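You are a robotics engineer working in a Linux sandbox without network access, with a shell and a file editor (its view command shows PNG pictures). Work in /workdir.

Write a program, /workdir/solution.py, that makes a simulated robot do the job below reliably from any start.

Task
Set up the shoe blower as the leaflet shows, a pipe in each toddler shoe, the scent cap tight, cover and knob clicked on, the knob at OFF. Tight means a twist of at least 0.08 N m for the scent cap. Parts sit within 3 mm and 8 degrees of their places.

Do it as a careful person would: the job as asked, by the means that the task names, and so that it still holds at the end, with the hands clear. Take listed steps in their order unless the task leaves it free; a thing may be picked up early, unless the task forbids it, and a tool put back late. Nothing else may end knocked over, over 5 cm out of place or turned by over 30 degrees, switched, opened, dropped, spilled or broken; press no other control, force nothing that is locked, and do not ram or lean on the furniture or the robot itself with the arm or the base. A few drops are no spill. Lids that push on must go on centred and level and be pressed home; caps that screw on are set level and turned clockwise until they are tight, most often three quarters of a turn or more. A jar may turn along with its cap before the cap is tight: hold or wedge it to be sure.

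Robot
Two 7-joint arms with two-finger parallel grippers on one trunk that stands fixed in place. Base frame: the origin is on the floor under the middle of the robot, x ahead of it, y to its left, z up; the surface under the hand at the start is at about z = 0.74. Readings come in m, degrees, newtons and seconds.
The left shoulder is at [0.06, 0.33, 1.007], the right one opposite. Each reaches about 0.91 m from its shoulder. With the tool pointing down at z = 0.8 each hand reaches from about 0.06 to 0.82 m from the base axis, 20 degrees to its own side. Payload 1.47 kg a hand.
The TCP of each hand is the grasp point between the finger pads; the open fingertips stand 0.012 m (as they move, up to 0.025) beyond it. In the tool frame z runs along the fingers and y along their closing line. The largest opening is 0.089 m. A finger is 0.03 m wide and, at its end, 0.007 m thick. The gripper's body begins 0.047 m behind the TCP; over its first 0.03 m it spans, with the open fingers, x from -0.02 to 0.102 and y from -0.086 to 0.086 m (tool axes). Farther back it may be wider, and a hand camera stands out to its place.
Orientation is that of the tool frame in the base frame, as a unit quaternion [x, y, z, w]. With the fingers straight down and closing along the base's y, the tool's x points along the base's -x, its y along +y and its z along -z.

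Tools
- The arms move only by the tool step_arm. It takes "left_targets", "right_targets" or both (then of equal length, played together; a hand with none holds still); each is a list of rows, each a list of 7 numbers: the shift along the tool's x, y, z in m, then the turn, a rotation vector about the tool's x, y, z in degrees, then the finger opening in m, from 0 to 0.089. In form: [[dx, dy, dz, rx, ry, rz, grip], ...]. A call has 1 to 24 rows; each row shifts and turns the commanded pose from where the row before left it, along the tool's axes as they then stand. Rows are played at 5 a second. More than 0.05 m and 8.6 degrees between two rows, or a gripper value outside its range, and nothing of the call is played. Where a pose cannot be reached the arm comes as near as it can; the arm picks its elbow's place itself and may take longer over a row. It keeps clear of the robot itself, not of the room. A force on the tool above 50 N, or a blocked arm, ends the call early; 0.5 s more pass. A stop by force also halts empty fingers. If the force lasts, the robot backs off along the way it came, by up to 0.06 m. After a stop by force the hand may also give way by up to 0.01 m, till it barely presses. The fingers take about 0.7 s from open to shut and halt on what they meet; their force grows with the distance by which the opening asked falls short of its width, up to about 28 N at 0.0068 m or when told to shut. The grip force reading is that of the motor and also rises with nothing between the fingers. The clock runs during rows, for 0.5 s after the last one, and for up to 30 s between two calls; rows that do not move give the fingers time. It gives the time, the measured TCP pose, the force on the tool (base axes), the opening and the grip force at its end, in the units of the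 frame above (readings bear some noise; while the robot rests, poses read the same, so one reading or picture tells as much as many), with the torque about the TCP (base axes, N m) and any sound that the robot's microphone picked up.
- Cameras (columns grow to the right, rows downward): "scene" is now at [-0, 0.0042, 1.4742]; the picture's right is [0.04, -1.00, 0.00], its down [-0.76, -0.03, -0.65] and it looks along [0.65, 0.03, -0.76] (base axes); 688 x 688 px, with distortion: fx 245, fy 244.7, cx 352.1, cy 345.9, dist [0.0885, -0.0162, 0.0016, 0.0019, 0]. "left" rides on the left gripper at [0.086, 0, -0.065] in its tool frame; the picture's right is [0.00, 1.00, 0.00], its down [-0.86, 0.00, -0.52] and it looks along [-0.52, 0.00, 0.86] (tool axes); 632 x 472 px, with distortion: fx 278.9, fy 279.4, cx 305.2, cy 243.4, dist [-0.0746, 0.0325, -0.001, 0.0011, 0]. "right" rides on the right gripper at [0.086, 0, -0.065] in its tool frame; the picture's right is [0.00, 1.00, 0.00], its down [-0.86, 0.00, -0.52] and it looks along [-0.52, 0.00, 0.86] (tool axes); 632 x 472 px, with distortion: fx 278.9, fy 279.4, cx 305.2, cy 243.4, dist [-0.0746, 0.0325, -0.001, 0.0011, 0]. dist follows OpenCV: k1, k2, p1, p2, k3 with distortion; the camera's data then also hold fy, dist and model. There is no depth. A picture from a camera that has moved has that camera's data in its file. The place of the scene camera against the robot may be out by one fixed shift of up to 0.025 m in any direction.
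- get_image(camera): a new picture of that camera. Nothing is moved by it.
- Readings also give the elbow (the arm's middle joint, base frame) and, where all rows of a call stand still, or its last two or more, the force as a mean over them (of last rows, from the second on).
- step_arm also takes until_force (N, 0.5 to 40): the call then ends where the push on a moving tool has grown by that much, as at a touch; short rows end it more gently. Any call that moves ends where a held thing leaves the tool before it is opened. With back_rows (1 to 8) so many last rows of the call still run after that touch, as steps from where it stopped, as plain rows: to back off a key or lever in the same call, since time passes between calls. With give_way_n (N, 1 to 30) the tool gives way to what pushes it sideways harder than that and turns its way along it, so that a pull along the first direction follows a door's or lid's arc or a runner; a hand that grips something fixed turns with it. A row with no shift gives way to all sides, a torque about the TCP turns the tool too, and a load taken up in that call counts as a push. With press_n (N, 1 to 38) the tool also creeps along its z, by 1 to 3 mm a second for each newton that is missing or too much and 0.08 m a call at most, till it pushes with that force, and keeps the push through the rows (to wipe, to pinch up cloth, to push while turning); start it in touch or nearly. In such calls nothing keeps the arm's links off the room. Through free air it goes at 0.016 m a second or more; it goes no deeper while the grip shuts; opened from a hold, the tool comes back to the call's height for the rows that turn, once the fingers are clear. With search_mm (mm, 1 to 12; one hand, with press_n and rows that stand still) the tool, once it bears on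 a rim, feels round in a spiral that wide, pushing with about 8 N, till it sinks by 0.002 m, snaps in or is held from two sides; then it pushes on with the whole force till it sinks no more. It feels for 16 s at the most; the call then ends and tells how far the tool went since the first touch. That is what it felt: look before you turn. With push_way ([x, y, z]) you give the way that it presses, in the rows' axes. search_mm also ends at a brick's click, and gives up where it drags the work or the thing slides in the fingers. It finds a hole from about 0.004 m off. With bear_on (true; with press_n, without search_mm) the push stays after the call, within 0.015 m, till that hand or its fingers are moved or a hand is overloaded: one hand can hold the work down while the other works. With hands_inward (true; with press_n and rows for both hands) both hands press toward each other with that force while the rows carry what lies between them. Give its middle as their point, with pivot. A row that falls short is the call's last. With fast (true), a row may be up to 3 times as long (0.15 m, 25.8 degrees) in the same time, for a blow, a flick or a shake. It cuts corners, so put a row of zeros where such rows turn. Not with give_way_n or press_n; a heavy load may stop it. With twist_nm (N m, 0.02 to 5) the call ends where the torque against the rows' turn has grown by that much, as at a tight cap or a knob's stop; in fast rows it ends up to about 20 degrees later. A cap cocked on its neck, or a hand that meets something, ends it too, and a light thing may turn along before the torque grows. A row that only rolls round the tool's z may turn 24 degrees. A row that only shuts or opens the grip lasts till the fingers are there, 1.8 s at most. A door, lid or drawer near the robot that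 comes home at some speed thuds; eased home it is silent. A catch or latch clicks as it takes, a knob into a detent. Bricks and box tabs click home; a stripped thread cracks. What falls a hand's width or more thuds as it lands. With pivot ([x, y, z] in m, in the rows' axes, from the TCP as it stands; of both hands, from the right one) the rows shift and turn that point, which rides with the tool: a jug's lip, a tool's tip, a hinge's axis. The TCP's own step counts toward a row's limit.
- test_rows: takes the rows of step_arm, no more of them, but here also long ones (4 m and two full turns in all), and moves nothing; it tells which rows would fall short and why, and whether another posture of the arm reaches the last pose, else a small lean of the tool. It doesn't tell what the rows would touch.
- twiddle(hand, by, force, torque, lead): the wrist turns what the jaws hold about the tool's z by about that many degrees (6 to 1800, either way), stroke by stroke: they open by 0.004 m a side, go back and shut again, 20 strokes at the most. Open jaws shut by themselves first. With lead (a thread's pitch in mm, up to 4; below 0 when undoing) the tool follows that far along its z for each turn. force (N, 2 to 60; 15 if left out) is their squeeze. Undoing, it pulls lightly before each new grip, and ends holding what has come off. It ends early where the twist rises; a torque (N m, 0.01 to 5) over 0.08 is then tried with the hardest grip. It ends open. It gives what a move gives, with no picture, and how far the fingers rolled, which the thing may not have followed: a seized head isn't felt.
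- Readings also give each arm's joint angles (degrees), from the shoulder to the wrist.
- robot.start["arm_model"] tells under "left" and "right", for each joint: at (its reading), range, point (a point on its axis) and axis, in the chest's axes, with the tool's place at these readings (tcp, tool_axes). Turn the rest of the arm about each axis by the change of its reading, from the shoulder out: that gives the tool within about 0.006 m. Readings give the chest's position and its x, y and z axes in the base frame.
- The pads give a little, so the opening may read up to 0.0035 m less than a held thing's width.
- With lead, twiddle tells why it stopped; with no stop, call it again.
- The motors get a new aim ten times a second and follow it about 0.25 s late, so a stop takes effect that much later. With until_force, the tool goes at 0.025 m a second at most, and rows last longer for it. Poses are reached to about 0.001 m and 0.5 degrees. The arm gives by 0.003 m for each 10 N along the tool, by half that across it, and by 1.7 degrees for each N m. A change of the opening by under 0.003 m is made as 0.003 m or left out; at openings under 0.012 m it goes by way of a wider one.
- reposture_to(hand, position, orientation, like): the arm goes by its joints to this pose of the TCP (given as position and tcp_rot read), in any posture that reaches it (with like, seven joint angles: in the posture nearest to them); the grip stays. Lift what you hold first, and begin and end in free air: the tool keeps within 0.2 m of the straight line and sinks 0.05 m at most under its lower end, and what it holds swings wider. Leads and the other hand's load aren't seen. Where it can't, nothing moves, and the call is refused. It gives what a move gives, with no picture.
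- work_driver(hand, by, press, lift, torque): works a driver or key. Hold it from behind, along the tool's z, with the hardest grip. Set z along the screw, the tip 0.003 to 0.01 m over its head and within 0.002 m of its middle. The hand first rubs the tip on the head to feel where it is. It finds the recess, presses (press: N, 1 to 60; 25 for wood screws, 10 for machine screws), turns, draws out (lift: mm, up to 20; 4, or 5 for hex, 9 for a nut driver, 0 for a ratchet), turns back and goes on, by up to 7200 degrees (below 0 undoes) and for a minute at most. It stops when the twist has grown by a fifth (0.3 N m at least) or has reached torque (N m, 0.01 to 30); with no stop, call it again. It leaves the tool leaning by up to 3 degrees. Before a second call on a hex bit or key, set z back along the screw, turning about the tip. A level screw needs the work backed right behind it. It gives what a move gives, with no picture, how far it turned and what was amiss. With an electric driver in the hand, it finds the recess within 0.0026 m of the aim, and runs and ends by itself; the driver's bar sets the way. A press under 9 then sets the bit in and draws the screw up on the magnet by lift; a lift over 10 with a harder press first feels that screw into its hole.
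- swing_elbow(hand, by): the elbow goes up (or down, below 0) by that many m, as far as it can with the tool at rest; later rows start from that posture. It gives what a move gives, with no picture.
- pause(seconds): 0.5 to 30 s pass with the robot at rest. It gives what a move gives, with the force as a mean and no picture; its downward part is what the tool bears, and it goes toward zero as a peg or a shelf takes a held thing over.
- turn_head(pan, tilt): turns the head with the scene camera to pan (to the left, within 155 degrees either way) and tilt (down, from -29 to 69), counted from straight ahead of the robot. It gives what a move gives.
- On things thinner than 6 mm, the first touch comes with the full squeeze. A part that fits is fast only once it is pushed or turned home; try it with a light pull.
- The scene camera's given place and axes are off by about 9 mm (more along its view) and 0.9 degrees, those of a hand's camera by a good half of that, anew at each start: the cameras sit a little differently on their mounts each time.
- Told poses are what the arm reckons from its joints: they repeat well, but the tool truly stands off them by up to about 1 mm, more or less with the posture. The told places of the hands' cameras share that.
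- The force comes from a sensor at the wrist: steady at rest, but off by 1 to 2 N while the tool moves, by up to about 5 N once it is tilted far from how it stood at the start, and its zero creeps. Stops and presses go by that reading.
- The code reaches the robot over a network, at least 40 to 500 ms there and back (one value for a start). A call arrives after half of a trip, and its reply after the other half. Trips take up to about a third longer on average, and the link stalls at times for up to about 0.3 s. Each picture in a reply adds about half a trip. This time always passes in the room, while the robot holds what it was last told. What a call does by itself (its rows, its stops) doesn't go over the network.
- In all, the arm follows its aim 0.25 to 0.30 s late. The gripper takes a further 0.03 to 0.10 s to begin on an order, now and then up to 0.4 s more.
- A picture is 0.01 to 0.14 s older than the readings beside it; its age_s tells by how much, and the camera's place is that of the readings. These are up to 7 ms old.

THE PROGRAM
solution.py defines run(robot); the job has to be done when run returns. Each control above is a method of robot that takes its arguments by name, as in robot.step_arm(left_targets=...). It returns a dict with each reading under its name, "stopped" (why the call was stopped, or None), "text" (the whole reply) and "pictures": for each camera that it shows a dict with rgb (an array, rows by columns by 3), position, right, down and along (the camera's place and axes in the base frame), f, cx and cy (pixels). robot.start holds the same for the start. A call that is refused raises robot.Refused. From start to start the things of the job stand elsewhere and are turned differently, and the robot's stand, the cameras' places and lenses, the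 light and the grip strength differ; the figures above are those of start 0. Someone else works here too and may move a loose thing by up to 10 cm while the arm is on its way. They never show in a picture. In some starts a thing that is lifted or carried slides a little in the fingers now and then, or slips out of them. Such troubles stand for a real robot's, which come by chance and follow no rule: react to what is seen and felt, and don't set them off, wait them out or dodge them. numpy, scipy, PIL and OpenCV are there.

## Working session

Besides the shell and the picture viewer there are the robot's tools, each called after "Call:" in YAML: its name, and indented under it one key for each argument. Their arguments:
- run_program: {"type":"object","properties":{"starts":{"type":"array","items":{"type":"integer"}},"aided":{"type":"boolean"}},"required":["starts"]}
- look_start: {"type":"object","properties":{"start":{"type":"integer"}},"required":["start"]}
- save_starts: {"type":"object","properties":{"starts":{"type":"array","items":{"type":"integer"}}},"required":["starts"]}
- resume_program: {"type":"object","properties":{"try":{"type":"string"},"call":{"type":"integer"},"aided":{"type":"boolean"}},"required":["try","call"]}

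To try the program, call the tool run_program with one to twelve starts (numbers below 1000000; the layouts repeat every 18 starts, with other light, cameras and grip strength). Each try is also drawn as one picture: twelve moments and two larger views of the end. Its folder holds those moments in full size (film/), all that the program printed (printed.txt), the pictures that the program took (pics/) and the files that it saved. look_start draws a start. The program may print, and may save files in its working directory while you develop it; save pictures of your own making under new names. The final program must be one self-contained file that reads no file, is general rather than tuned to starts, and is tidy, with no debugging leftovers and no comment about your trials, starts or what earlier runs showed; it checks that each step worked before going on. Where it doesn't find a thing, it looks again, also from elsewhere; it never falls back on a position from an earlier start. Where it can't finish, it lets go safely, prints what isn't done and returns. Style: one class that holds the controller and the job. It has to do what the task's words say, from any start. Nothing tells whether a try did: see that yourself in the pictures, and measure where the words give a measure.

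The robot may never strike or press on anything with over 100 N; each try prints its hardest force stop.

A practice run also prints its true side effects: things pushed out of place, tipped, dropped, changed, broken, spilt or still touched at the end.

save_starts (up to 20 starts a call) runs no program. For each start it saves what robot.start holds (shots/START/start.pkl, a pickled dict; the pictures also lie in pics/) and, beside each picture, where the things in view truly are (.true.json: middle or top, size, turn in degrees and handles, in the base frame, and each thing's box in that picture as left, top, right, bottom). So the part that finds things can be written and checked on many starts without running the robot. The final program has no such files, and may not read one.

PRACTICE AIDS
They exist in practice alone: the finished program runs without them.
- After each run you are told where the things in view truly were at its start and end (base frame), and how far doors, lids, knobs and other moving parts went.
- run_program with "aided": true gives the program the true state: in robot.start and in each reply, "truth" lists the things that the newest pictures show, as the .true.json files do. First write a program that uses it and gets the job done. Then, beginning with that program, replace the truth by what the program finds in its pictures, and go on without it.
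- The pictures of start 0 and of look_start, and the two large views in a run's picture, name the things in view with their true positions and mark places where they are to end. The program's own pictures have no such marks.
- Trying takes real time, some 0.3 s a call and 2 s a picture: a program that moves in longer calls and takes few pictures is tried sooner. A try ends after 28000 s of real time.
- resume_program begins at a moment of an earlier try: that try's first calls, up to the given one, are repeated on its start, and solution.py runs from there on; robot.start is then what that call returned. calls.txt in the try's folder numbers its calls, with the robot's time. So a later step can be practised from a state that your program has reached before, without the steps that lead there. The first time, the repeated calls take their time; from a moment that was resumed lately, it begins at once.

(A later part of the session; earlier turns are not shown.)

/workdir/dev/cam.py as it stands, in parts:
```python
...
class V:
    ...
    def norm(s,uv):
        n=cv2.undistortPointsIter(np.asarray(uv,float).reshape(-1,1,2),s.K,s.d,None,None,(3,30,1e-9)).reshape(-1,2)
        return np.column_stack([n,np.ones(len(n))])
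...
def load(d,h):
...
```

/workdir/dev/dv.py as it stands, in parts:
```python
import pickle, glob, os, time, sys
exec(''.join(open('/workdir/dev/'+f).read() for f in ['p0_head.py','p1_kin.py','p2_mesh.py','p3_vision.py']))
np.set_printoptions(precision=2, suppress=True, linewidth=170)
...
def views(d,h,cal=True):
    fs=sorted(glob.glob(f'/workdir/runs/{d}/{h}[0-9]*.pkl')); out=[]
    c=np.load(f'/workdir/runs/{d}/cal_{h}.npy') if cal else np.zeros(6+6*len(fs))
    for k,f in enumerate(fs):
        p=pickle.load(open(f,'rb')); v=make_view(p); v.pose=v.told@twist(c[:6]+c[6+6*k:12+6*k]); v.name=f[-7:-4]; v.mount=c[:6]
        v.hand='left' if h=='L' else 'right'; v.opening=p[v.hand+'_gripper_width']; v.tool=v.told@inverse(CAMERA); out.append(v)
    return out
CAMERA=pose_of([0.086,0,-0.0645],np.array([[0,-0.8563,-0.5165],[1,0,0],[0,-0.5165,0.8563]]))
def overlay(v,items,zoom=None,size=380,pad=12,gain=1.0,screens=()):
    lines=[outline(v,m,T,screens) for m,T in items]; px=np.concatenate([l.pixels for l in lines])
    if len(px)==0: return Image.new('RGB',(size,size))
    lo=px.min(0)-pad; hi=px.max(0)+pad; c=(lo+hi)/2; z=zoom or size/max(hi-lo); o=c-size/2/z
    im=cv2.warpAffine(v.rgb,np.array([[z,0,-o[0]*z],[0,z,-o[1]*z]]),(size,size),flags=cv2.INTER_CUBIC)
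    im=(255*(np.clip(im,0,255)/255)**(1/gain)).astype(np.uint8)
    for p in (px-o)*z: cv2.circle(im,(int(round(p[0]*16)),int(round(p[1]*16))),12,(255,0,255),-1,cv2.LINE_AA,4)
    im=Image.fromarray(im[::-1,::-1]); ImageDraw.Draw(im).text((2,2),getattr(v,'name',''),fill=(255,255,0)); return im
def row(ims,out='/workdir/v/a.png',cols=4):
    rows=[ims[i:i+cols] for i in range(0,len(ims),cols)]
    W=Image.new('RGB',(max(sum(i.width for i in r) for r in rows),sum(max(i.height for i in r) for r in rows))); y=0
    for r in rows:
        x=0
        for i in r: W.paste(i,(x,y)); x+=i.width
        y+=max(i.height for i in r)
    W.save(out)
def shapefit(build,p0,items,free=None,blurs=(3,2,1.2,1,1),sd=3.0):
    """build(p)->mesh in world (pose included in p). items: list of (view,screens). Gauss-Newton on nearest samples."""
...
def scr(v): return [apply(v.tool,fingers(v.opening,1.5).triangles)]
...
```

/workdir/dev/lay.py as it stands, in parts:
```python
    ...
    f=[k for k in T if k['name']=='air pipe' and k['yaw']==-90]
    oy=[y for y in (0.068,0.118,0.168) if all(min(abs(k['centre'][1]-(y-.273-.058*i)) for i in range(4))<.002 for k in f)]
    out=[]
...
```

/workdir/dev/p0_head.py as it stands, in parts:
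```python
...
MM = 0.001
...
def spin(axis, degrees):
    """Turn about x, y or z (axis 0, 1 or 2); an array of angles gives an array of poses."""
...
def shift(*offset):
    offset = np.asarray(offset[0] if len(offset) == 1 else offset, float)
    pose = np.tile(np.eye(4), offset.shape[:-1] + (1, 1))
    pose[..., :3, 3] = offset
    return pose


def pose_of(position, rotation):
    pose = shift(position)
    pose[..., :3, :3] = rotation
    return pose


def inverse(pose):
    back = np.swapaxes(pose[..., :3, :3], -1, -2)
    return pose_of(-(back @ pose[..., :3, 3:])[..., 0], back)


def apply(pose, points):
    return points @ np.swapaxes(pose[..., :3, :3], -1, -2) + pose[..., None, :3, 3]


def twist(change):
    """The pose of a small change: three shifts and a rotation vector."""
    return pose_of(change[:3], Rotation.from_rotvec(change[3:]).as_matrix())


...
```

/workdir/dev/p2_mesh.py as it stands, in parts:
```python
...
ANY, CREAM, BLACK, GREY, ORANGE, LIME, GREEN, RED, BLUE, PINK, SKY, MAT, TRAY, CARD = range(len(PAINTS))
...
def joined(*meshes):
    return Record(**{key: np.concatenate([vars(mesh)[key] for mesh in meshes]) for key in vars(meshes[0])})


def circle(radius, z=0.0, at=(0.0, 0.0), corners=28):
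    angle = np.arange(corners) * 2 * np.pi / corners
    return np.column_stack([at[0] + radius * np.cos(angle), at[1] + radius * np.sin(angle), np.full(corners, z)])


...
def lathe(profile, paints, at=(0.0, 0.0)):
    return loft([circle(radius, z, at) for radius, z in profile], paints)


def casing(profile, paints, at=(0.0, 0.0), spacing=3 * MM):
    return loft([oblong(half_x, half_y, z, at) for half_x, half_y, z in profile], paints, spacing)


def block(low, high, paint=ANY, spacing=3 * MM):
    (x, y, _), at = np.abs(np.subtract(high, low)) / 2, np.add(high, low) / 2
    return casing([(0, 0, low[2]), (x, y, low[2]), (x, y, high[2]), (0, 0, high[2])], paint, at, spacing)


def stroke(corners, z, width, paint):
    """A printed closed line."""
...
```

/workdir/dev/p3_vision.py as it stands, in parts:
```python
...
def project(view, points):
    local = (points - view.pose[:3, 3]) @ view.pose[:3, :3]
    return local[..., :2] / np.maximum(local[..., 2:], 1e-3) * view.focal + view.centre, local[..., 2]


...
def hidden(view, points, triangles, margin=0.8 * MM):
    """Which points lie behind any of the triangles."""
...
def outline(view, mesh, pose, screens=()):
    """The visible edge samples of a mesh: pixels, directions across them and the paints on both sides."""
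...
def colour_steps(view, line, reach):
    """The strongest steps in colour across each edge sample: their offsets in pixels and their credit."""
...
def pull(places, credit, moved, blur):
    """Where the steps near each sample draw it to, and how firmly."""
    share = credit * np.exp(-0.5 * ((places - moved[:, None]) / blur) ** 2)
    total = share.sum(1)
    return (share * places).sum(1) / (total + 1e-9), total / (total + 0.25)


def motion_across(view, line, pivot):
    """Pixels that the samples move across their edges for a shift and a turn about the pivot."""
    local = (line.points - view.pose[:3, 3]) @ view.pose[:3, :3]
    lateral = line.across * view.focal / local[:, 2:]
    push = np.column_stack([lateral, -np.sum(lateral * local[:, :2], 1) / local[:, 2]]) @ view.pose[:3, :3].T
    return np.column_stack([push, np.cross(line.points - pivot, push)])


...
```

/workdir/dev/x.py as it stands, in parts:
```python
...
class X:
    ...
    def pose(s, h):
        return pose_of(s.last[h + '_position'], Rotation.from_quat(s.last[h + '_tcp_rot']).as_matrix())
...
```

View /workdir/v/a.png

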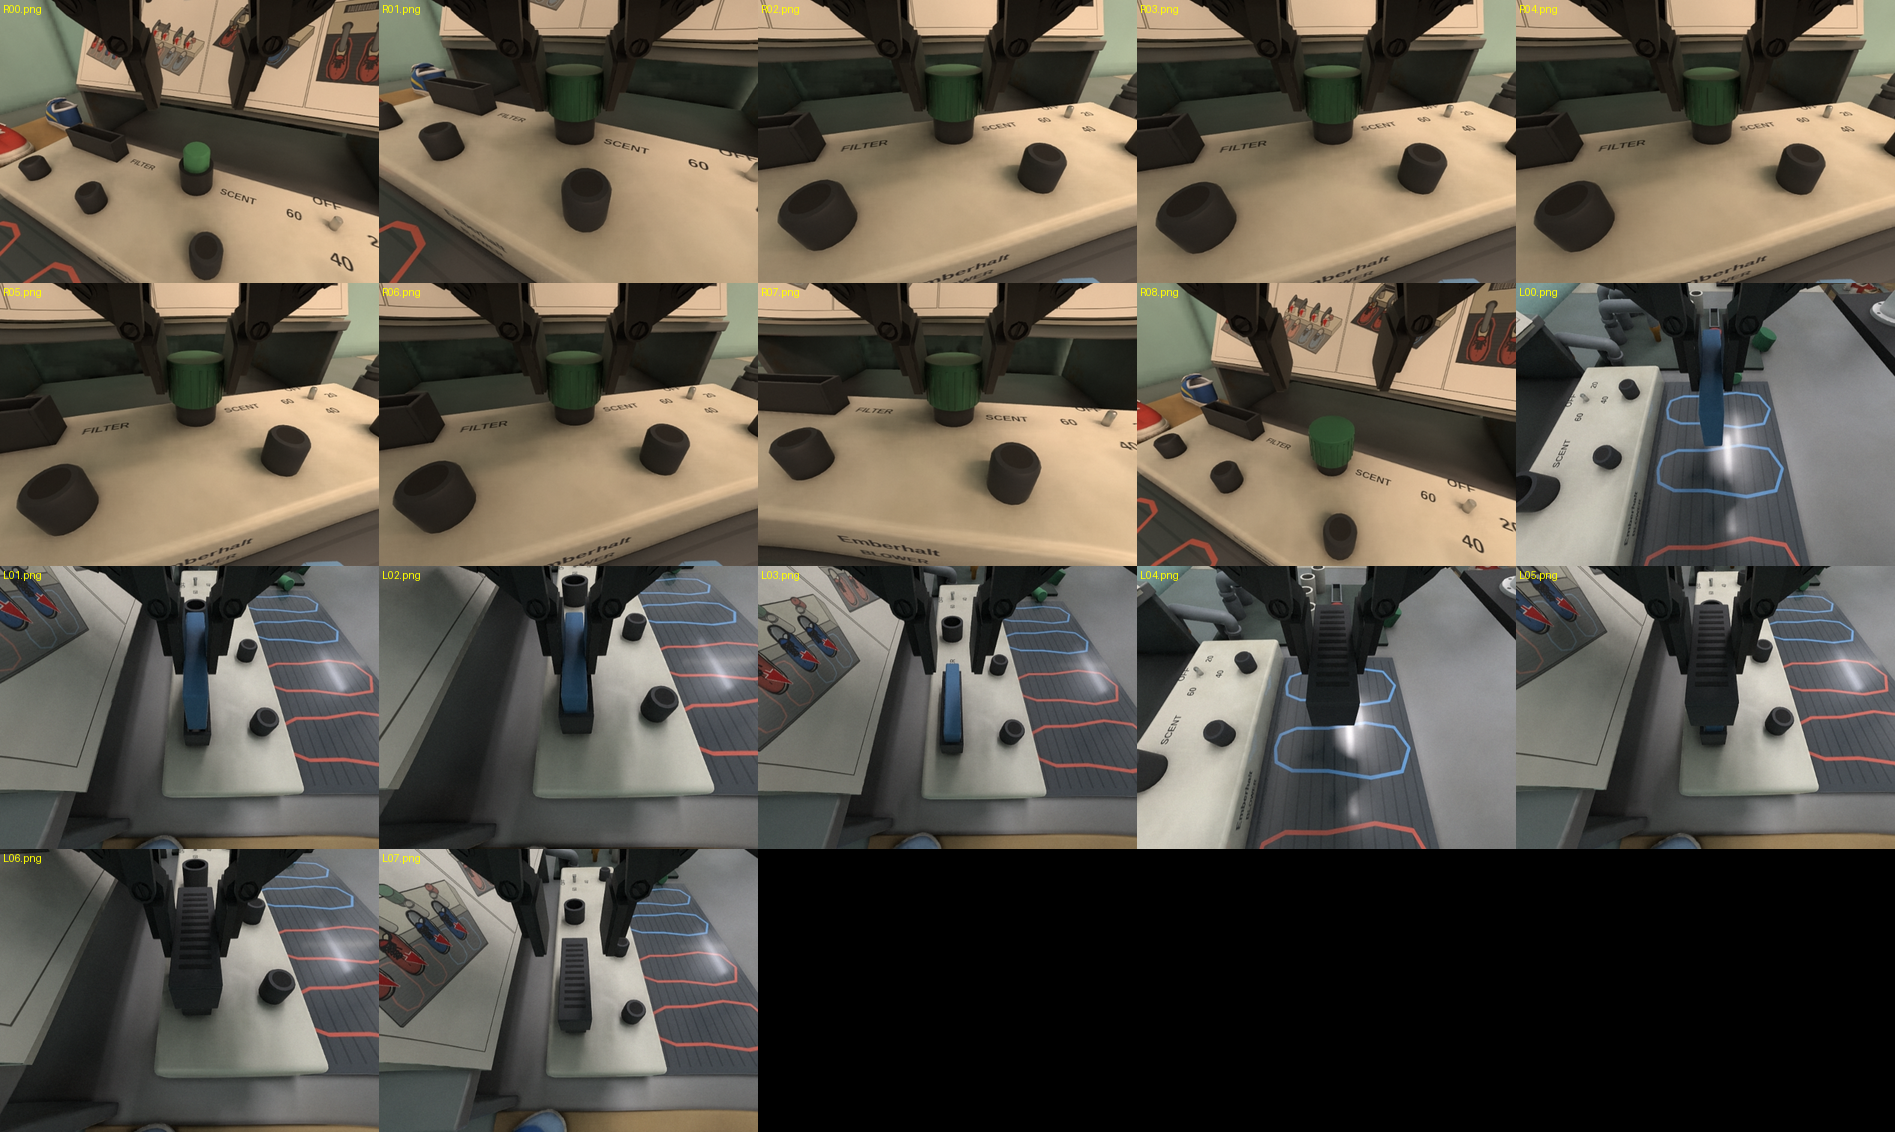

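```bash
cd /workdir
cd dev; cat > p4_things.py <<'E'

# ---------------------------------------------------------------- the blower and its parts

SPIGOTS = (150, 55, -55, -150)
NECK, SHAFT, SLOT = (62, -20), (62, -140), (62, 125)
DECK = 45


def blower_mesh(p=(-28, 88, 205, 4, 10.5, 44, 26, 3, 10.8, 20, 16.4, 12.6, 26)):
    x0, x1, hy, r, sx, sy, sh, wall, sr, sph, no, ni, nh = p
    hx = (x1 - x0) / 2
    body = casing([(hx, hy, 0)] + [(hx - r + r * np.cos(a), hy - r + r * np.cos(a), DECK - r + r * np.sin(a)) for a in np.radians([0, 30, 60, 90])] + [(0, 0, DECK)], CREAM, ((x0 + x1) / 2, 0), 6 * MM)
    spigots = [lathe([(sr, DECK), (sr, DECK + sph - 2.3), (sr - 1.3, DECK + sph), (0, DECK + sph)], BLACK, (0, y)) for y in SPIGOTS]
    neck = lathe([(no, DECK), (no, DECK + nh), (ni, DECK + nh), (ni, DECK)], BLACK, NECK)
    slot = casing([(sx, sy, DECK), (sx, sy, DECK + sh), (sx - wall, sy - wall, DECK + sh), (sx - wall, sy - wall, DECK)], BLACK, SLOT)
    return joined(body, neck, slot, *spigots)


def print_mesh(p=(-41.2, -44.9, -65.3, -106, -154, -190.8, -204.7, 16.7, 26, 26, 33.6, 27.3, 4, 6.5)):
    side = list(zip(p[:7], (0, *p[7:12], 0)))
    corners = np.array(side + [(x, -y) for x, y in side[-2:0:-1]])
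    return joined(*[stroke(corners + (0, y), p[13], p[12], PINK if y > 0 else SKY) for y in SPIGOTS])
E
sed -i "s/'p3_vision.py'\]/'p3_vision.py','p4_things.py']/" dv.py
cat >> dv.py <<'E'
def origin(d):
    if d=='004_start3': return np.array([.662,.168,.74])
    if d=='005_start0': return np.array([.712,.068,.74])
    s=int(d.split('start')[1])%18
    return np.array([.712 if s in (0,8,11) else .662, {3:.168,4:.168,10:.168,5:.118,6:.118,7:.118,8:.118,13:.118}.get(s,.068),.74])
SETS=[os.path.basename(p) for p in sorted(glob.glob('/workdir/runs/00[67]_*'))]
def bundle(V,mesh,pose,mount,blurs,each=(0.0007,0.002),slack=(0.001,0.001,0.0003,1e-4,1e-4,1e-3),extra=None):
    """mount(6) + blower(6) + per view(6)"""
    n=len(V); x=np.zeros(12+6*n); x[:6]=mount; S=np.diag(1/np.r_[[.006]*3,[.012]*3,slack,np.tile(np.repeat(each,3),n)]**2)
    for blur in blurs:
        P=pose@twist(x[6:12]); J=[];W=[];PL=[];CR=[]
        for k,v in enumerate(V):
            v.pose=v.told@twist(x[:6]+x[12+6*k:18+6*k]); l=outline(v,mesh,P,scr(v))
            if not len(l.weight): continue
            j=np.zeros((len(l.weight),len(x))); j[:,:6]=j[:,12+6*k:18+6*k]=-motion_across(v,l,v.pose[:3,3])@np.kron(np.eye(2),v.pose[:3,:3]); j[:,6:12]=motion_across(v,l,P[:3,3])
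            a,b=colour_steps(v,l,int(2.5*blur)+1); J.append(j);W.append(l.weight/(6*blur**2));PL.append(a);CR.append(b)
        J,W,PL,CR=map(np.concatenate,(J,W,PL,CR)); ch=np.zeros(len(x))
        for nr in (1,1,.8,.8,.6,.6):
            aim,firm=pull(PL,CR,J@ch,blur*nr); A=J.T*(W*firm); ch=np.linalg.solve(A@J+S,A@aim-S@x)
        x+=ch
    for k,v in enumerate(V): v.pose=v.told@twist(x[:6]+x[12+6*k:18+6*k]); v.mount=x[:6]
    return x,np.average(firm,weights=W),np.sqrt(np.average((aim-J@ch)**2,weights=W*firm))
E
cat > f2.py <<'E'
exec(open('/workdir/dev/dv.py').read())
pb=np.array((-28, 88, 205, 4, 10.5, 44, 26, 3, 10.8, 20, 16.4, 12.6, 26.)); pp=np.array((-41.2, -44.9, -65.3, -106, -154, -190.8, -204.7, 16.7, 26, 26, 33.6, 27.3, 4, 6.5))
G=[(d,h,views(d,h)) for d in ('004_start3','005_start0') for h in 'LR']
for it in range(3):
    M=joined(blower_mesh(pb),print_mesh(pp)); items=[]
    for d,h,V in G:
        x,f,r=bundle(V,M,shift(origin(d)),V[0].mount,(3,2,1.3,1)); print(d,h,x[:12]*1000,'%.2f %.2f'%(f,r), 'each',x[12:].reshape(-1,6).std(0)*1000)
        P=shift(origin(d))@twist(x[6:12])
        for v in V:
            w=Record(**vars(v)); w.pose=inverse(P)@v.pose; w.tool=inverse(P)@v.tool; items.append((w,scr(w)))
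    pb=shapefit(lambda p:(blower_mesh(p),np.eye(4)),pb,items,blurs=(2,1.2,1))
    pp=shapefit(lambda p:(print_mesh(p),np.eye(4)),pp,items,blurs=(1.2,1))
M=joined(blower_mesh(pb),print_mesh(pp))
row([overlay(items[i][0],[(M,np.eye(4))],size=620,screens=items[i][1]) for i in (4,6,9,12,36,38)],cols=3)
E
time python3 f2.py
```

```text
004_start3 L [-2.19  1.44 -3.24  2.89 -6.12 -6.23 -0.13  0.48 -0.02  0.01 -0.02  0.89] 0.62 0.44 each [0.41 0.45 0.45 1.61 2.18 1.84]
004_start3 R [ 2.2   0.83  7.73 -3.08 11.07 -9.48  0.99  0.24  0.02 -0.01 -0.02  0.41] 0.64 0.46 each [0.44 0.53 0.71 1.1  1.01 1.37]
005_start0 L [ -3.85  -1.4    3.36  -1.41   4.83 -10.33  -0.58  -0.19  -0.17   0.01  -0.05  -0.06] 0.63 0.45 each [0.46 0.77 0.5  2.51 2.22 1.73]
005_start0 R [-0.14  4.   -1.41  9.82  8.37 -2.44 -0.22 -0.83  0.01 -0.   -0.02 -0.16] 0.63 0.44 each [0.33 0.59 0.46 1.44 1.26 1.39]
  firm 0.58 rms 0.50 [-27.56  89.52 208.24   2.82  10.93  43.79  26.38   3.35  10.83  19.59  16.42  12.44  25.75]
  firm 0.75 rms 0.33 [ -41.38  -45.09  -65.27 -105.89 -153.97 -190.82 -204.77   16.78   26.04   26.04   33.62   27.26    4.17    6.48]
004_start3 L [-2.72  1.05 -3.39  1.08 -4.6  -5.48 -0.2   0.22  0.04  0.03 -0.03  0.52] 0.70 0.35 each [0.35 0.31 0.42 1.18 1.31 1.24]
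004_start3 R [ 2.73  0.5   7.11 -3.65  9.98 -9.34  0.51  0.5  -0.02 -0.   -0.02  0.01] 0.68 0.42 each [0.3  0.41 0.29 0.96 0.92 1.29]
005_start0 L [ -3.79  -2.     3.02  -3.19   5.07 -10.32  -0.73  -0.02  -0.09   0.    -0.06   0.05] 0.69 0.38 each [0.3  0.55 0.37 2.13 2.42 1.18]
005_start0 R [ 0.32  2.46 -1.81  6.06  7.33 -2.84 -0.57 -0.61 -0.02  0.   -0.02 -0.05] 0.66 0.39 each [0.19 0.35 0.26 0.8  1.26 0.61]
  firm 0.62 rms 0.43 [-27.48  89.93 208.76   3.16  10.95  43.74  26.67   3.33  10.85  19.57  16.45  12.43  25.59]
  firm 0.75 rms 0.33 [ -41.39  -45.1   -65.3  -105.92 -154.05 -190.88 -204.82   16.78   26.04   26.03   33.61   27.25    4.17    6.44]
004_start3 L [-2.7   1.03 -3.43  0.32 -3.92 -5.16 -0.03  0.29  0.01  0.02 -0.03  0.49] 0.70 0.33 each [0.3  0.24 0.37 1.01 1.04 0.98]
004_start3 R [ 2.72  0.47  7.01 -3.69  9.67 -9.3   0.49  0.53 -0.01 -0.   -0.02  0.02] 0.68 0.41 each [0.28 0.37 0.27 0.94 0.83 1.15]
005_start0 L [ -3.75  -2.03   2.94  -3.67   5.41 -10.05  -0.57   0.08  -0.07   0.    -0.05   0.06] 0.70 0.37 each [0.22 0.49 0.32 1.81 2.01 1.  ]
005_start0 R [ 0.5   2.34 -1.92  5.73  6.71 -2.93 -0.55 -0.51 -0.03  0.   -0.01 -0.  ] 0.66 0.39 each [0.16 0.31 0.25 0.71 1.26 0.38]
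  firm 0.62 rms 0.41 [-27.43  90.18 209.02   3.4   10.92  43.7   26.82   3.3   10.85  19.6   16.46  12.44  25.57]
  firm 0.75 rms 0.32 [ -41.36  -45.07  -65.28 -105.91 -154.07 -190.92 -204.87   16.78   26.05   26.03   33.61   27.25    4.17    6.4 ]
real	0m12.395s
user	0m18.570s
sys	0m0.391s
```

View /workdir/v/a.png

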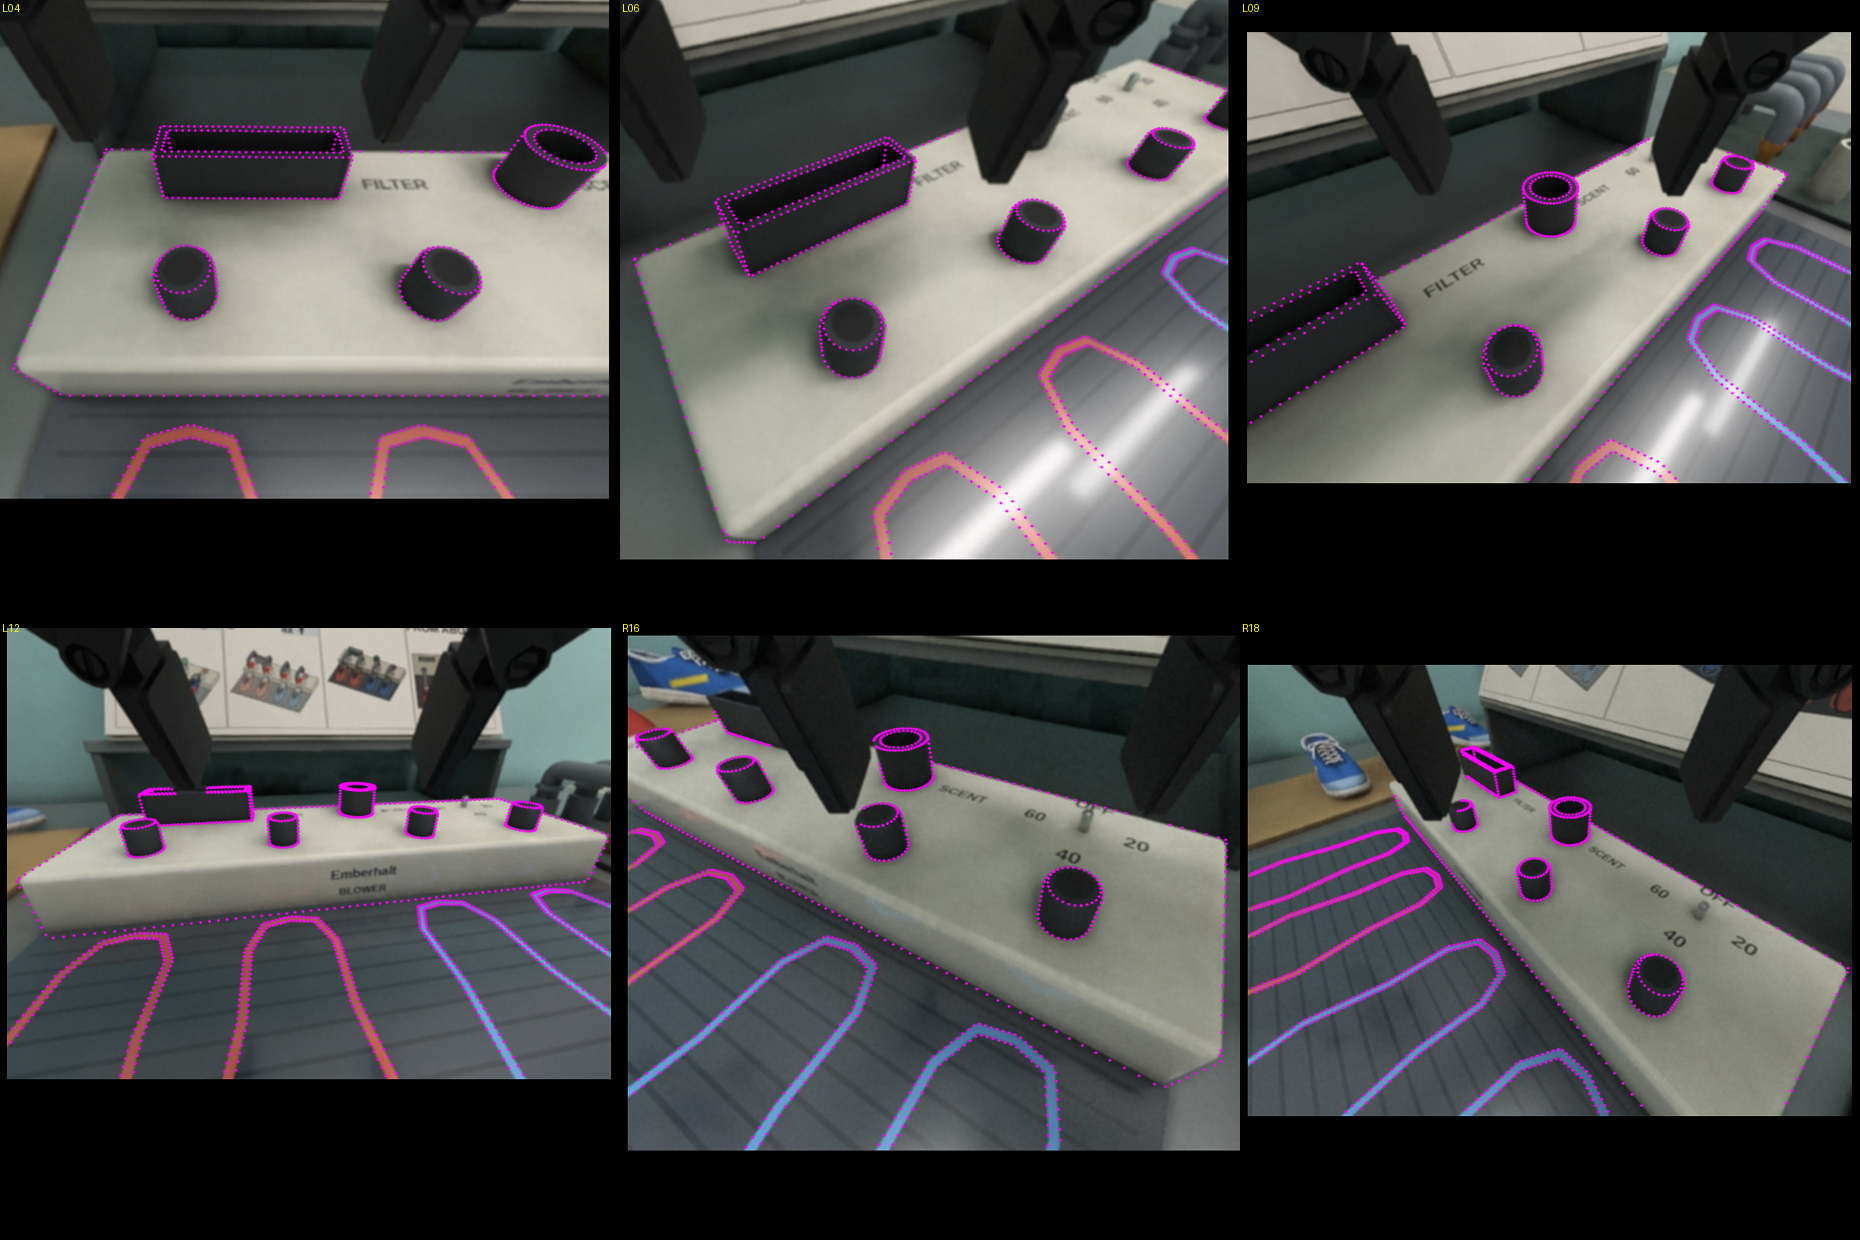

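```bash
cd /workdir/dev; python3 - <<'E'
import re
s=open('p4_things.py').read()
s=s.replace("p=(-28, 88, 205, 4, 10.5, 44, 26, 3, 10.8, 20, 16.4, 12.6, 26)","p=(-30, 90, 210, 4, 10.9, 43.7, 26.5, 3.2, 10.85, 19.6, 16.45, 12.45, 25.6)").replace("casing([(hx, hy, 0)]","casing([(hx, hy, 6)]")
open('p4_things.py','w').write(s)
s=open('f2.py').read()
s=s.replace("(-28, 88, 205, 4, 10.5, 44, 26, 3, 10.8, 20, 16.4, 12.6, 26.)","(-30, 90, 210, 4, 10.9, 43.7, 26.5, 3.2, 10.85, 19.6, 16.45, 12.45, 25.6)").replace("range(3)","range(4)").replace("print(d,h,x[:12]*1000,","it==3 and print(d,h,x[:12]*1000,")
s=s.replace("        P=shift(","        np.save(f'/workdir/runs/{d}/cal_{h}.npy',np.r_[x[:6],x[12:]]); np.save(f'/workdir/runs/{d}/blower_{h}.npy',shift(origin(d))@twist(x[6:12]))\n        P=shift(")
s=s[:s.index("row([")]
open('f2.py','w').write(s)
E
python3 f2.py | tail -6; ls ../runs/005_start0 | grep F | head -20
cat > f3.py <<'E'
exec(open('/workdir/dev/dv.py').read())
ims=[]
for f in sorted(glob.glob('/workdir/runs/005_start0/F*.pkl'))[:6:2]+['/workdir/runs/011_start7/L04.pkl']:
    p=pickle.load(open(f,'rb')); im=p['rgb'][::-1,::-1][0:230,130:520]
    ims.append(Image.fromarray((255*(im/255)**.5).astype(np.uint8)).resize((936,552),Image.BICUBIC))
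row(ims,cols=2)
E
python3 f3.py
```

```text
004_start3 L [-2.8   1.05 -3.69 -0.03 -3.11 -4.73 -0.03  0.42 -0.02  0.01 -0.02  0.6 ] 0.73 0.27 each [0.37 0.18 0.18 0.72 0.81 0.8 ]
004_start3 R [ 2.58  0.44  6.7  -3.78  8.96 -9.55  0.52  0.43 -0.05  0.   -0.02  0.09] 0.70 0.37 each [0.2  0.34 0.19 0.83 0.66 1.08]
005_start0 L [-3.97 -1.87  2.83 -3.95  6.37 -9.5  -0.33  0.05 -0.07 -0.   -0.04  0.02] 0.73 0.32 each [0.17 0.39 0.24 1.52 1.39 1.  ]
005_start0 R [ 0.9   2.55 -1.74  5.33  5.66 -2.98 -0.25 -0.3  -0.04  0.   -0.01  0.06] 0.69 0.35 each [0.13 0.3  0.23 0.71 0.78 0.51]
  firm 0.67 rms 0.33 [-28.35  91.23 209.8    4.68  10.83  43.73  27.13   3.19  10.85  19.7   16.44  12.44  25.68]
  firm 0.75 rms 0.31 [ -41.37  -45.08  -65.29 -105.87 -154.03 -190.9  -204.84   16.79   26.04   26.04   33.62   27.26    4.17    6.37]
F000.pkl
F000.png
F030.pkl
F030.png
F058.pkl
F058.png
F089.pkl
F089.png
```

View /workdir/v/a.png

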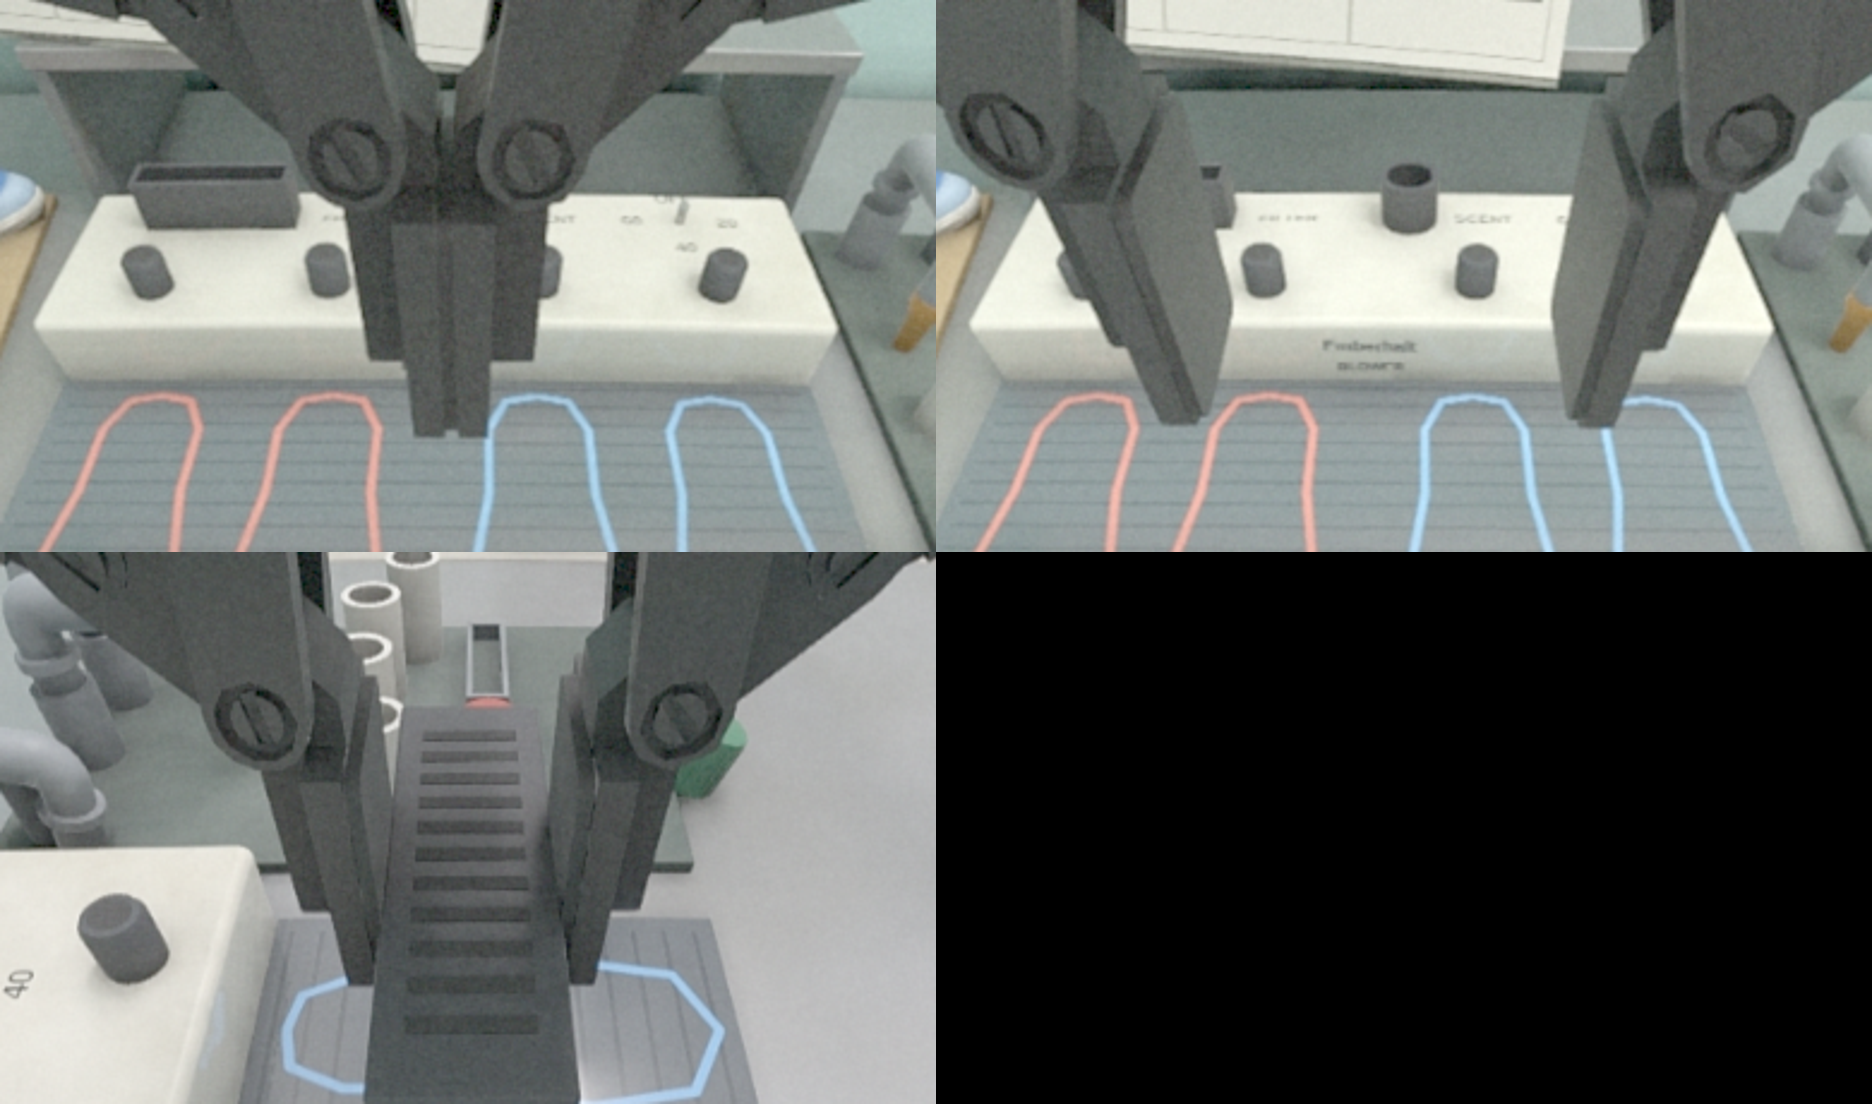

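```bash
cd /workdir/dev; cat > f4.py <<'E'
exec(open('/workdir/dev/dv.py').read())
def fm(p,w=0.0889):
    a,y1,e0,b,y0,e1,c,y2,e2=p
    h=w*500; e=25.3-55+np.sqrt(55**2-(h-8.5)**2); out=[]
    for s in (1,-1):
        out+=[block((-a,s*(h+y0+2),e-42),(a,s*(h+y1),e+e0),BLACK,2*MM),block((-b,s*(h+y0),e-40),(b,s*(h+y0+2),e+e1),BLACK,2*MM),block((-c,s*(h+y1),e-42),(c,s*(h+y2),e+e2),BLACK,2*MM)]
    return joined(*out)
items=[];C=[]
for d in ('004_start3','005_start0'):
  for h in 'LR':
    V=views(d,h)
    for v in V:
        p=pickle.load(open(f'/workdir/runs/{d}/{v.name}.pkl','rb')); T=pose_of(p[v.hand+'_position'],Rotation.from_quat(p[v.hand+'_tcp_rot']).as_matrix()); C.append(inverse(T)@v.told)
        if abs(v.opening-.0889)>.0003: continue
        w=Record(**vars(v)); w.pose=CAMERA@twist(v.mount); w.set=d+h; items.append((w,[]))
print(np.mean(C,0)*1000,np.std(C,0)*1000, p['position'],p['right'],p['right_tcp_rot'])
p0=np.array([15,6.5,0,14,0,-.5,10,13,-12.])
p=shapefit(lambda p:(fm(p),np.eye(4)),p0,items,blurs=(4,3,2,1.2,1,1))
for s in sorted({w.set for w,_ in items}):
    I=[i for i in items if i[0].set==s]; q=shapefit(lambda q:(fm(p),shift(q*MM)),np.zeros(3),I,blurs=(3,2,1.2,1))
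row([overlay(items[i][0],[(fm(p),np.eye(4))],size=900,gain=2).crop((0,230,900,670)) for i in (4,26,44,len(items)-3)],cols=2)
E
python3 f4.py
```

```text
[[  -0.34 -856.12 -516.78   86.22]
 [1000.     -0.48    0.15    0.19]
 [  -0.38 -516.78  856.12  -64.35]
 [   0.      0.      0.   1000.  ]] [[1.4  0.59 0.98 0.52]
 [0.   1.41 1.27 0.52]
 [1.29 0.98 0.59 0.25]
 [0.   0.   0.   0.  ]] [ 0.66 -0.07  0.86] [-0.  1. -0.] [0.0, 0.968, 0.0, 0.25]
  firm 0.40 rms 0.62 [ 15.79   7.33  -2.82  14.67  -0.15  -1.59  10.63  11.4  -12.  ]
  firm 0.38 rms 0.54 [0.06 0.25 1.15]
  firm 0.48 rms 0.51 [ 0.08 -0.05 -0.23]
  firm 0.46 rms 0.49 [-0.27  0.04 -0.24]
  firm 0.43 rms 0.54 [-0.37 -0.03  0.34]
```

View /workdir/v/a.png

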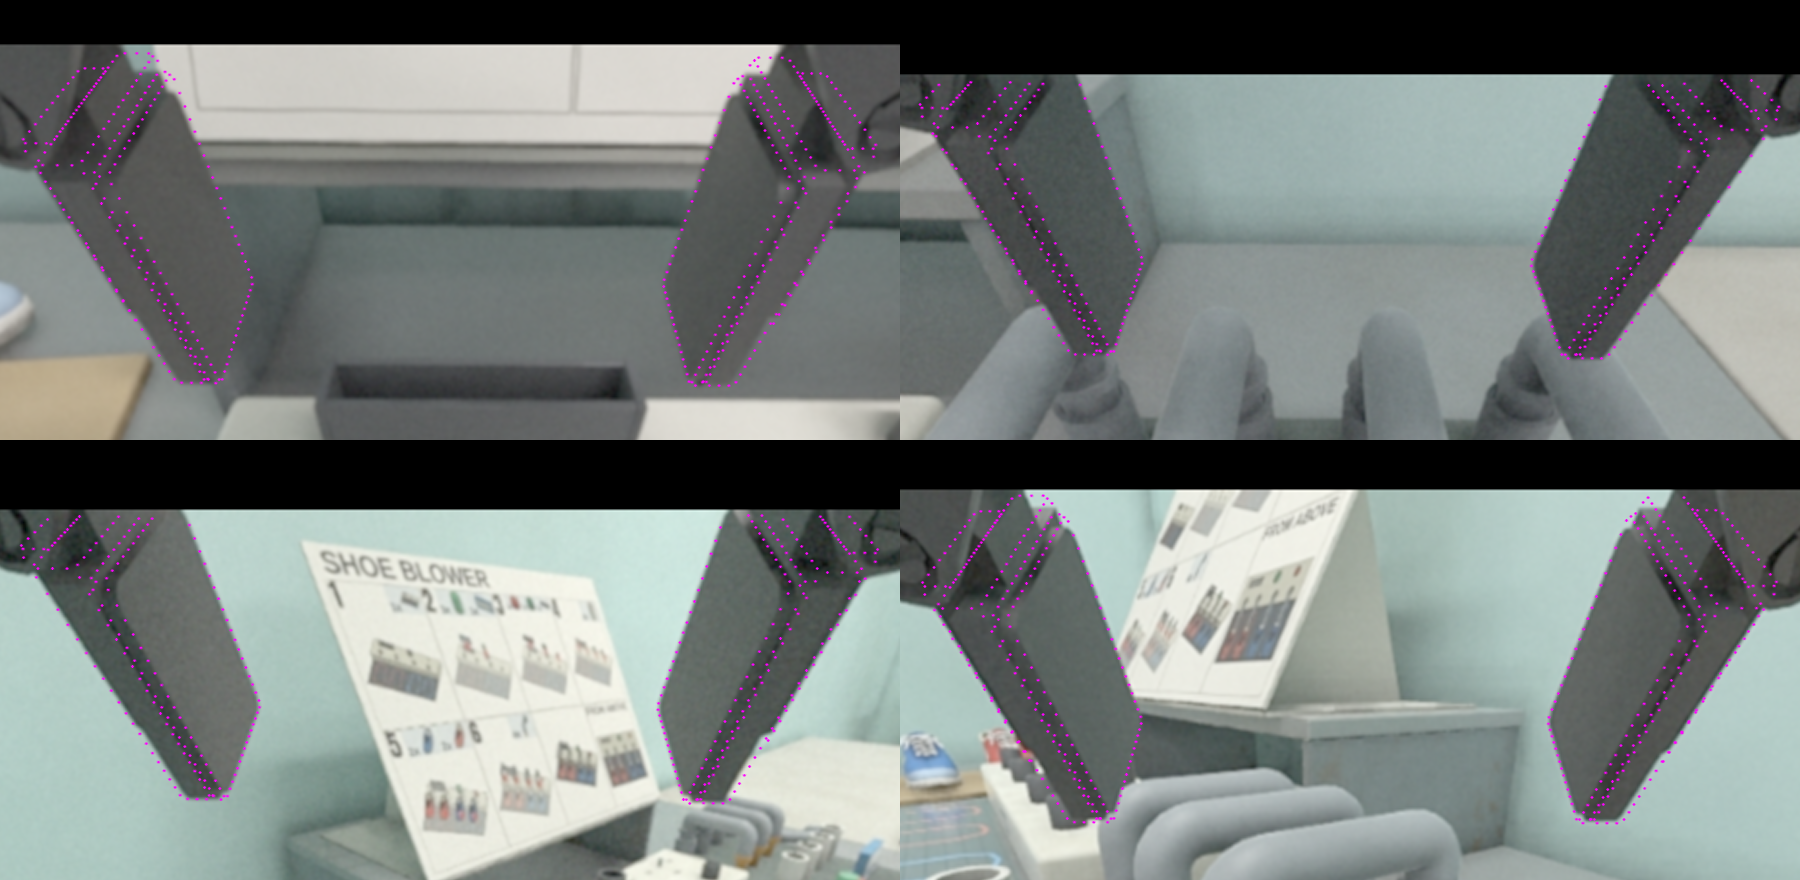

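```bash
cd /workdir/dev; cat >> dv.py <<'E'
import json
def truth(d):
    T={}
    s=int(d.split('start')[1])%18
    for f in glob.glob(f'/workdir/shots/{s}/pics/*.true.json'):
        for k in json.load(open(f))['things']: T[(k['name'],tuple(k['centre']))]=k
    return list(T.values())
def crop(v,centre,half,size=380,gain=1.0,marks=None):
    (c,),(z,)=project(v,np.array([centre])); z=size/2/(half*v.focal[0]/z); o=c-size/2/z
    im=cv2.warpAffine(v.rgb,np.array([[z,0,-o[0]*z],[0,z,-o[1]*z]]),(size,size),flags=cv2.INTER_CUBIC)
    im=(255*(np.clip(im,0,255)/255)**(1/gain)).astype(np.uint8)
    if marks is not None:
        for p in (marks-o)*z: cv2.circle(im,(int(round(p[0]*16)),int(round(p[1]*16))),14,(255,0,255),-1,cv2.LINE_AA,4)
    im=Image.fromarray(im[::-1,::-1]); ImageDraw.Draw(im).text((2,2),getattr(v,'name',''),fill=(255,255,0)); return im
def seen(v,c,m=40):
    (p,),(z,)=project(v,np.array([c])); return z>.05 and m<p[0]<632-m and m<p[1]<472-m and not hidden(v,np.array([c]),scr(v)[0])[0]
E
cat > f5.py <<'E'
exec(open('/workdir/dev/dv.py').read())
L=[]
for d in ('004_start3','005_start0'):
    V=views(d,'L')
    for k in truth(d):
        if 'shoe' in k['name'] and k['tilt']==0:
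            for v in V:
                if seen(v,k['centre'],70) and v.name!='L19':
                    e=apply(inverse(shift(k['centre'])@spin(2,k['yaw'])),v.pose[None,:3,3])[0]; L.append((np.linalg.norm(e),np.degrees(np.arctan2(e[2],np.hypot(*e[:2]))),np.degrees(np.arctan2(e[1],e[0])),v,k))
L.sort(key=lambda a:a[0]); L=L[:10]
for a in L: print('%.2f el %.0f az %.0f'%a[:3],a[3].name,a[4]['name'])
row([crop(a[3],a[4]['centre'],.095) for a in L],cols=5)
E
python3 f5.py
```

```text
0.21 el 83 az -72 L14 blue toddler shoe
0.22 el 63 az -107 L16 blue toddler shoe
0.22 el 63 az -106 L17 blue toddler shoe
0.22 el 61 az -89 L13 blue toddler shoe
0.23 el 59 az -29 L15 blue toddler shoe
0.23 el 61 az -89 L14 red toddler shoe
0.26 el 47 az -57 L15 red toddler shoe
0.27 el 46 az -101 L16 red toddler shoe
0.27 el 46 az -100 L17 red toddler shoe
0.28 el 44 az -91 L13 red toddler shoe
```

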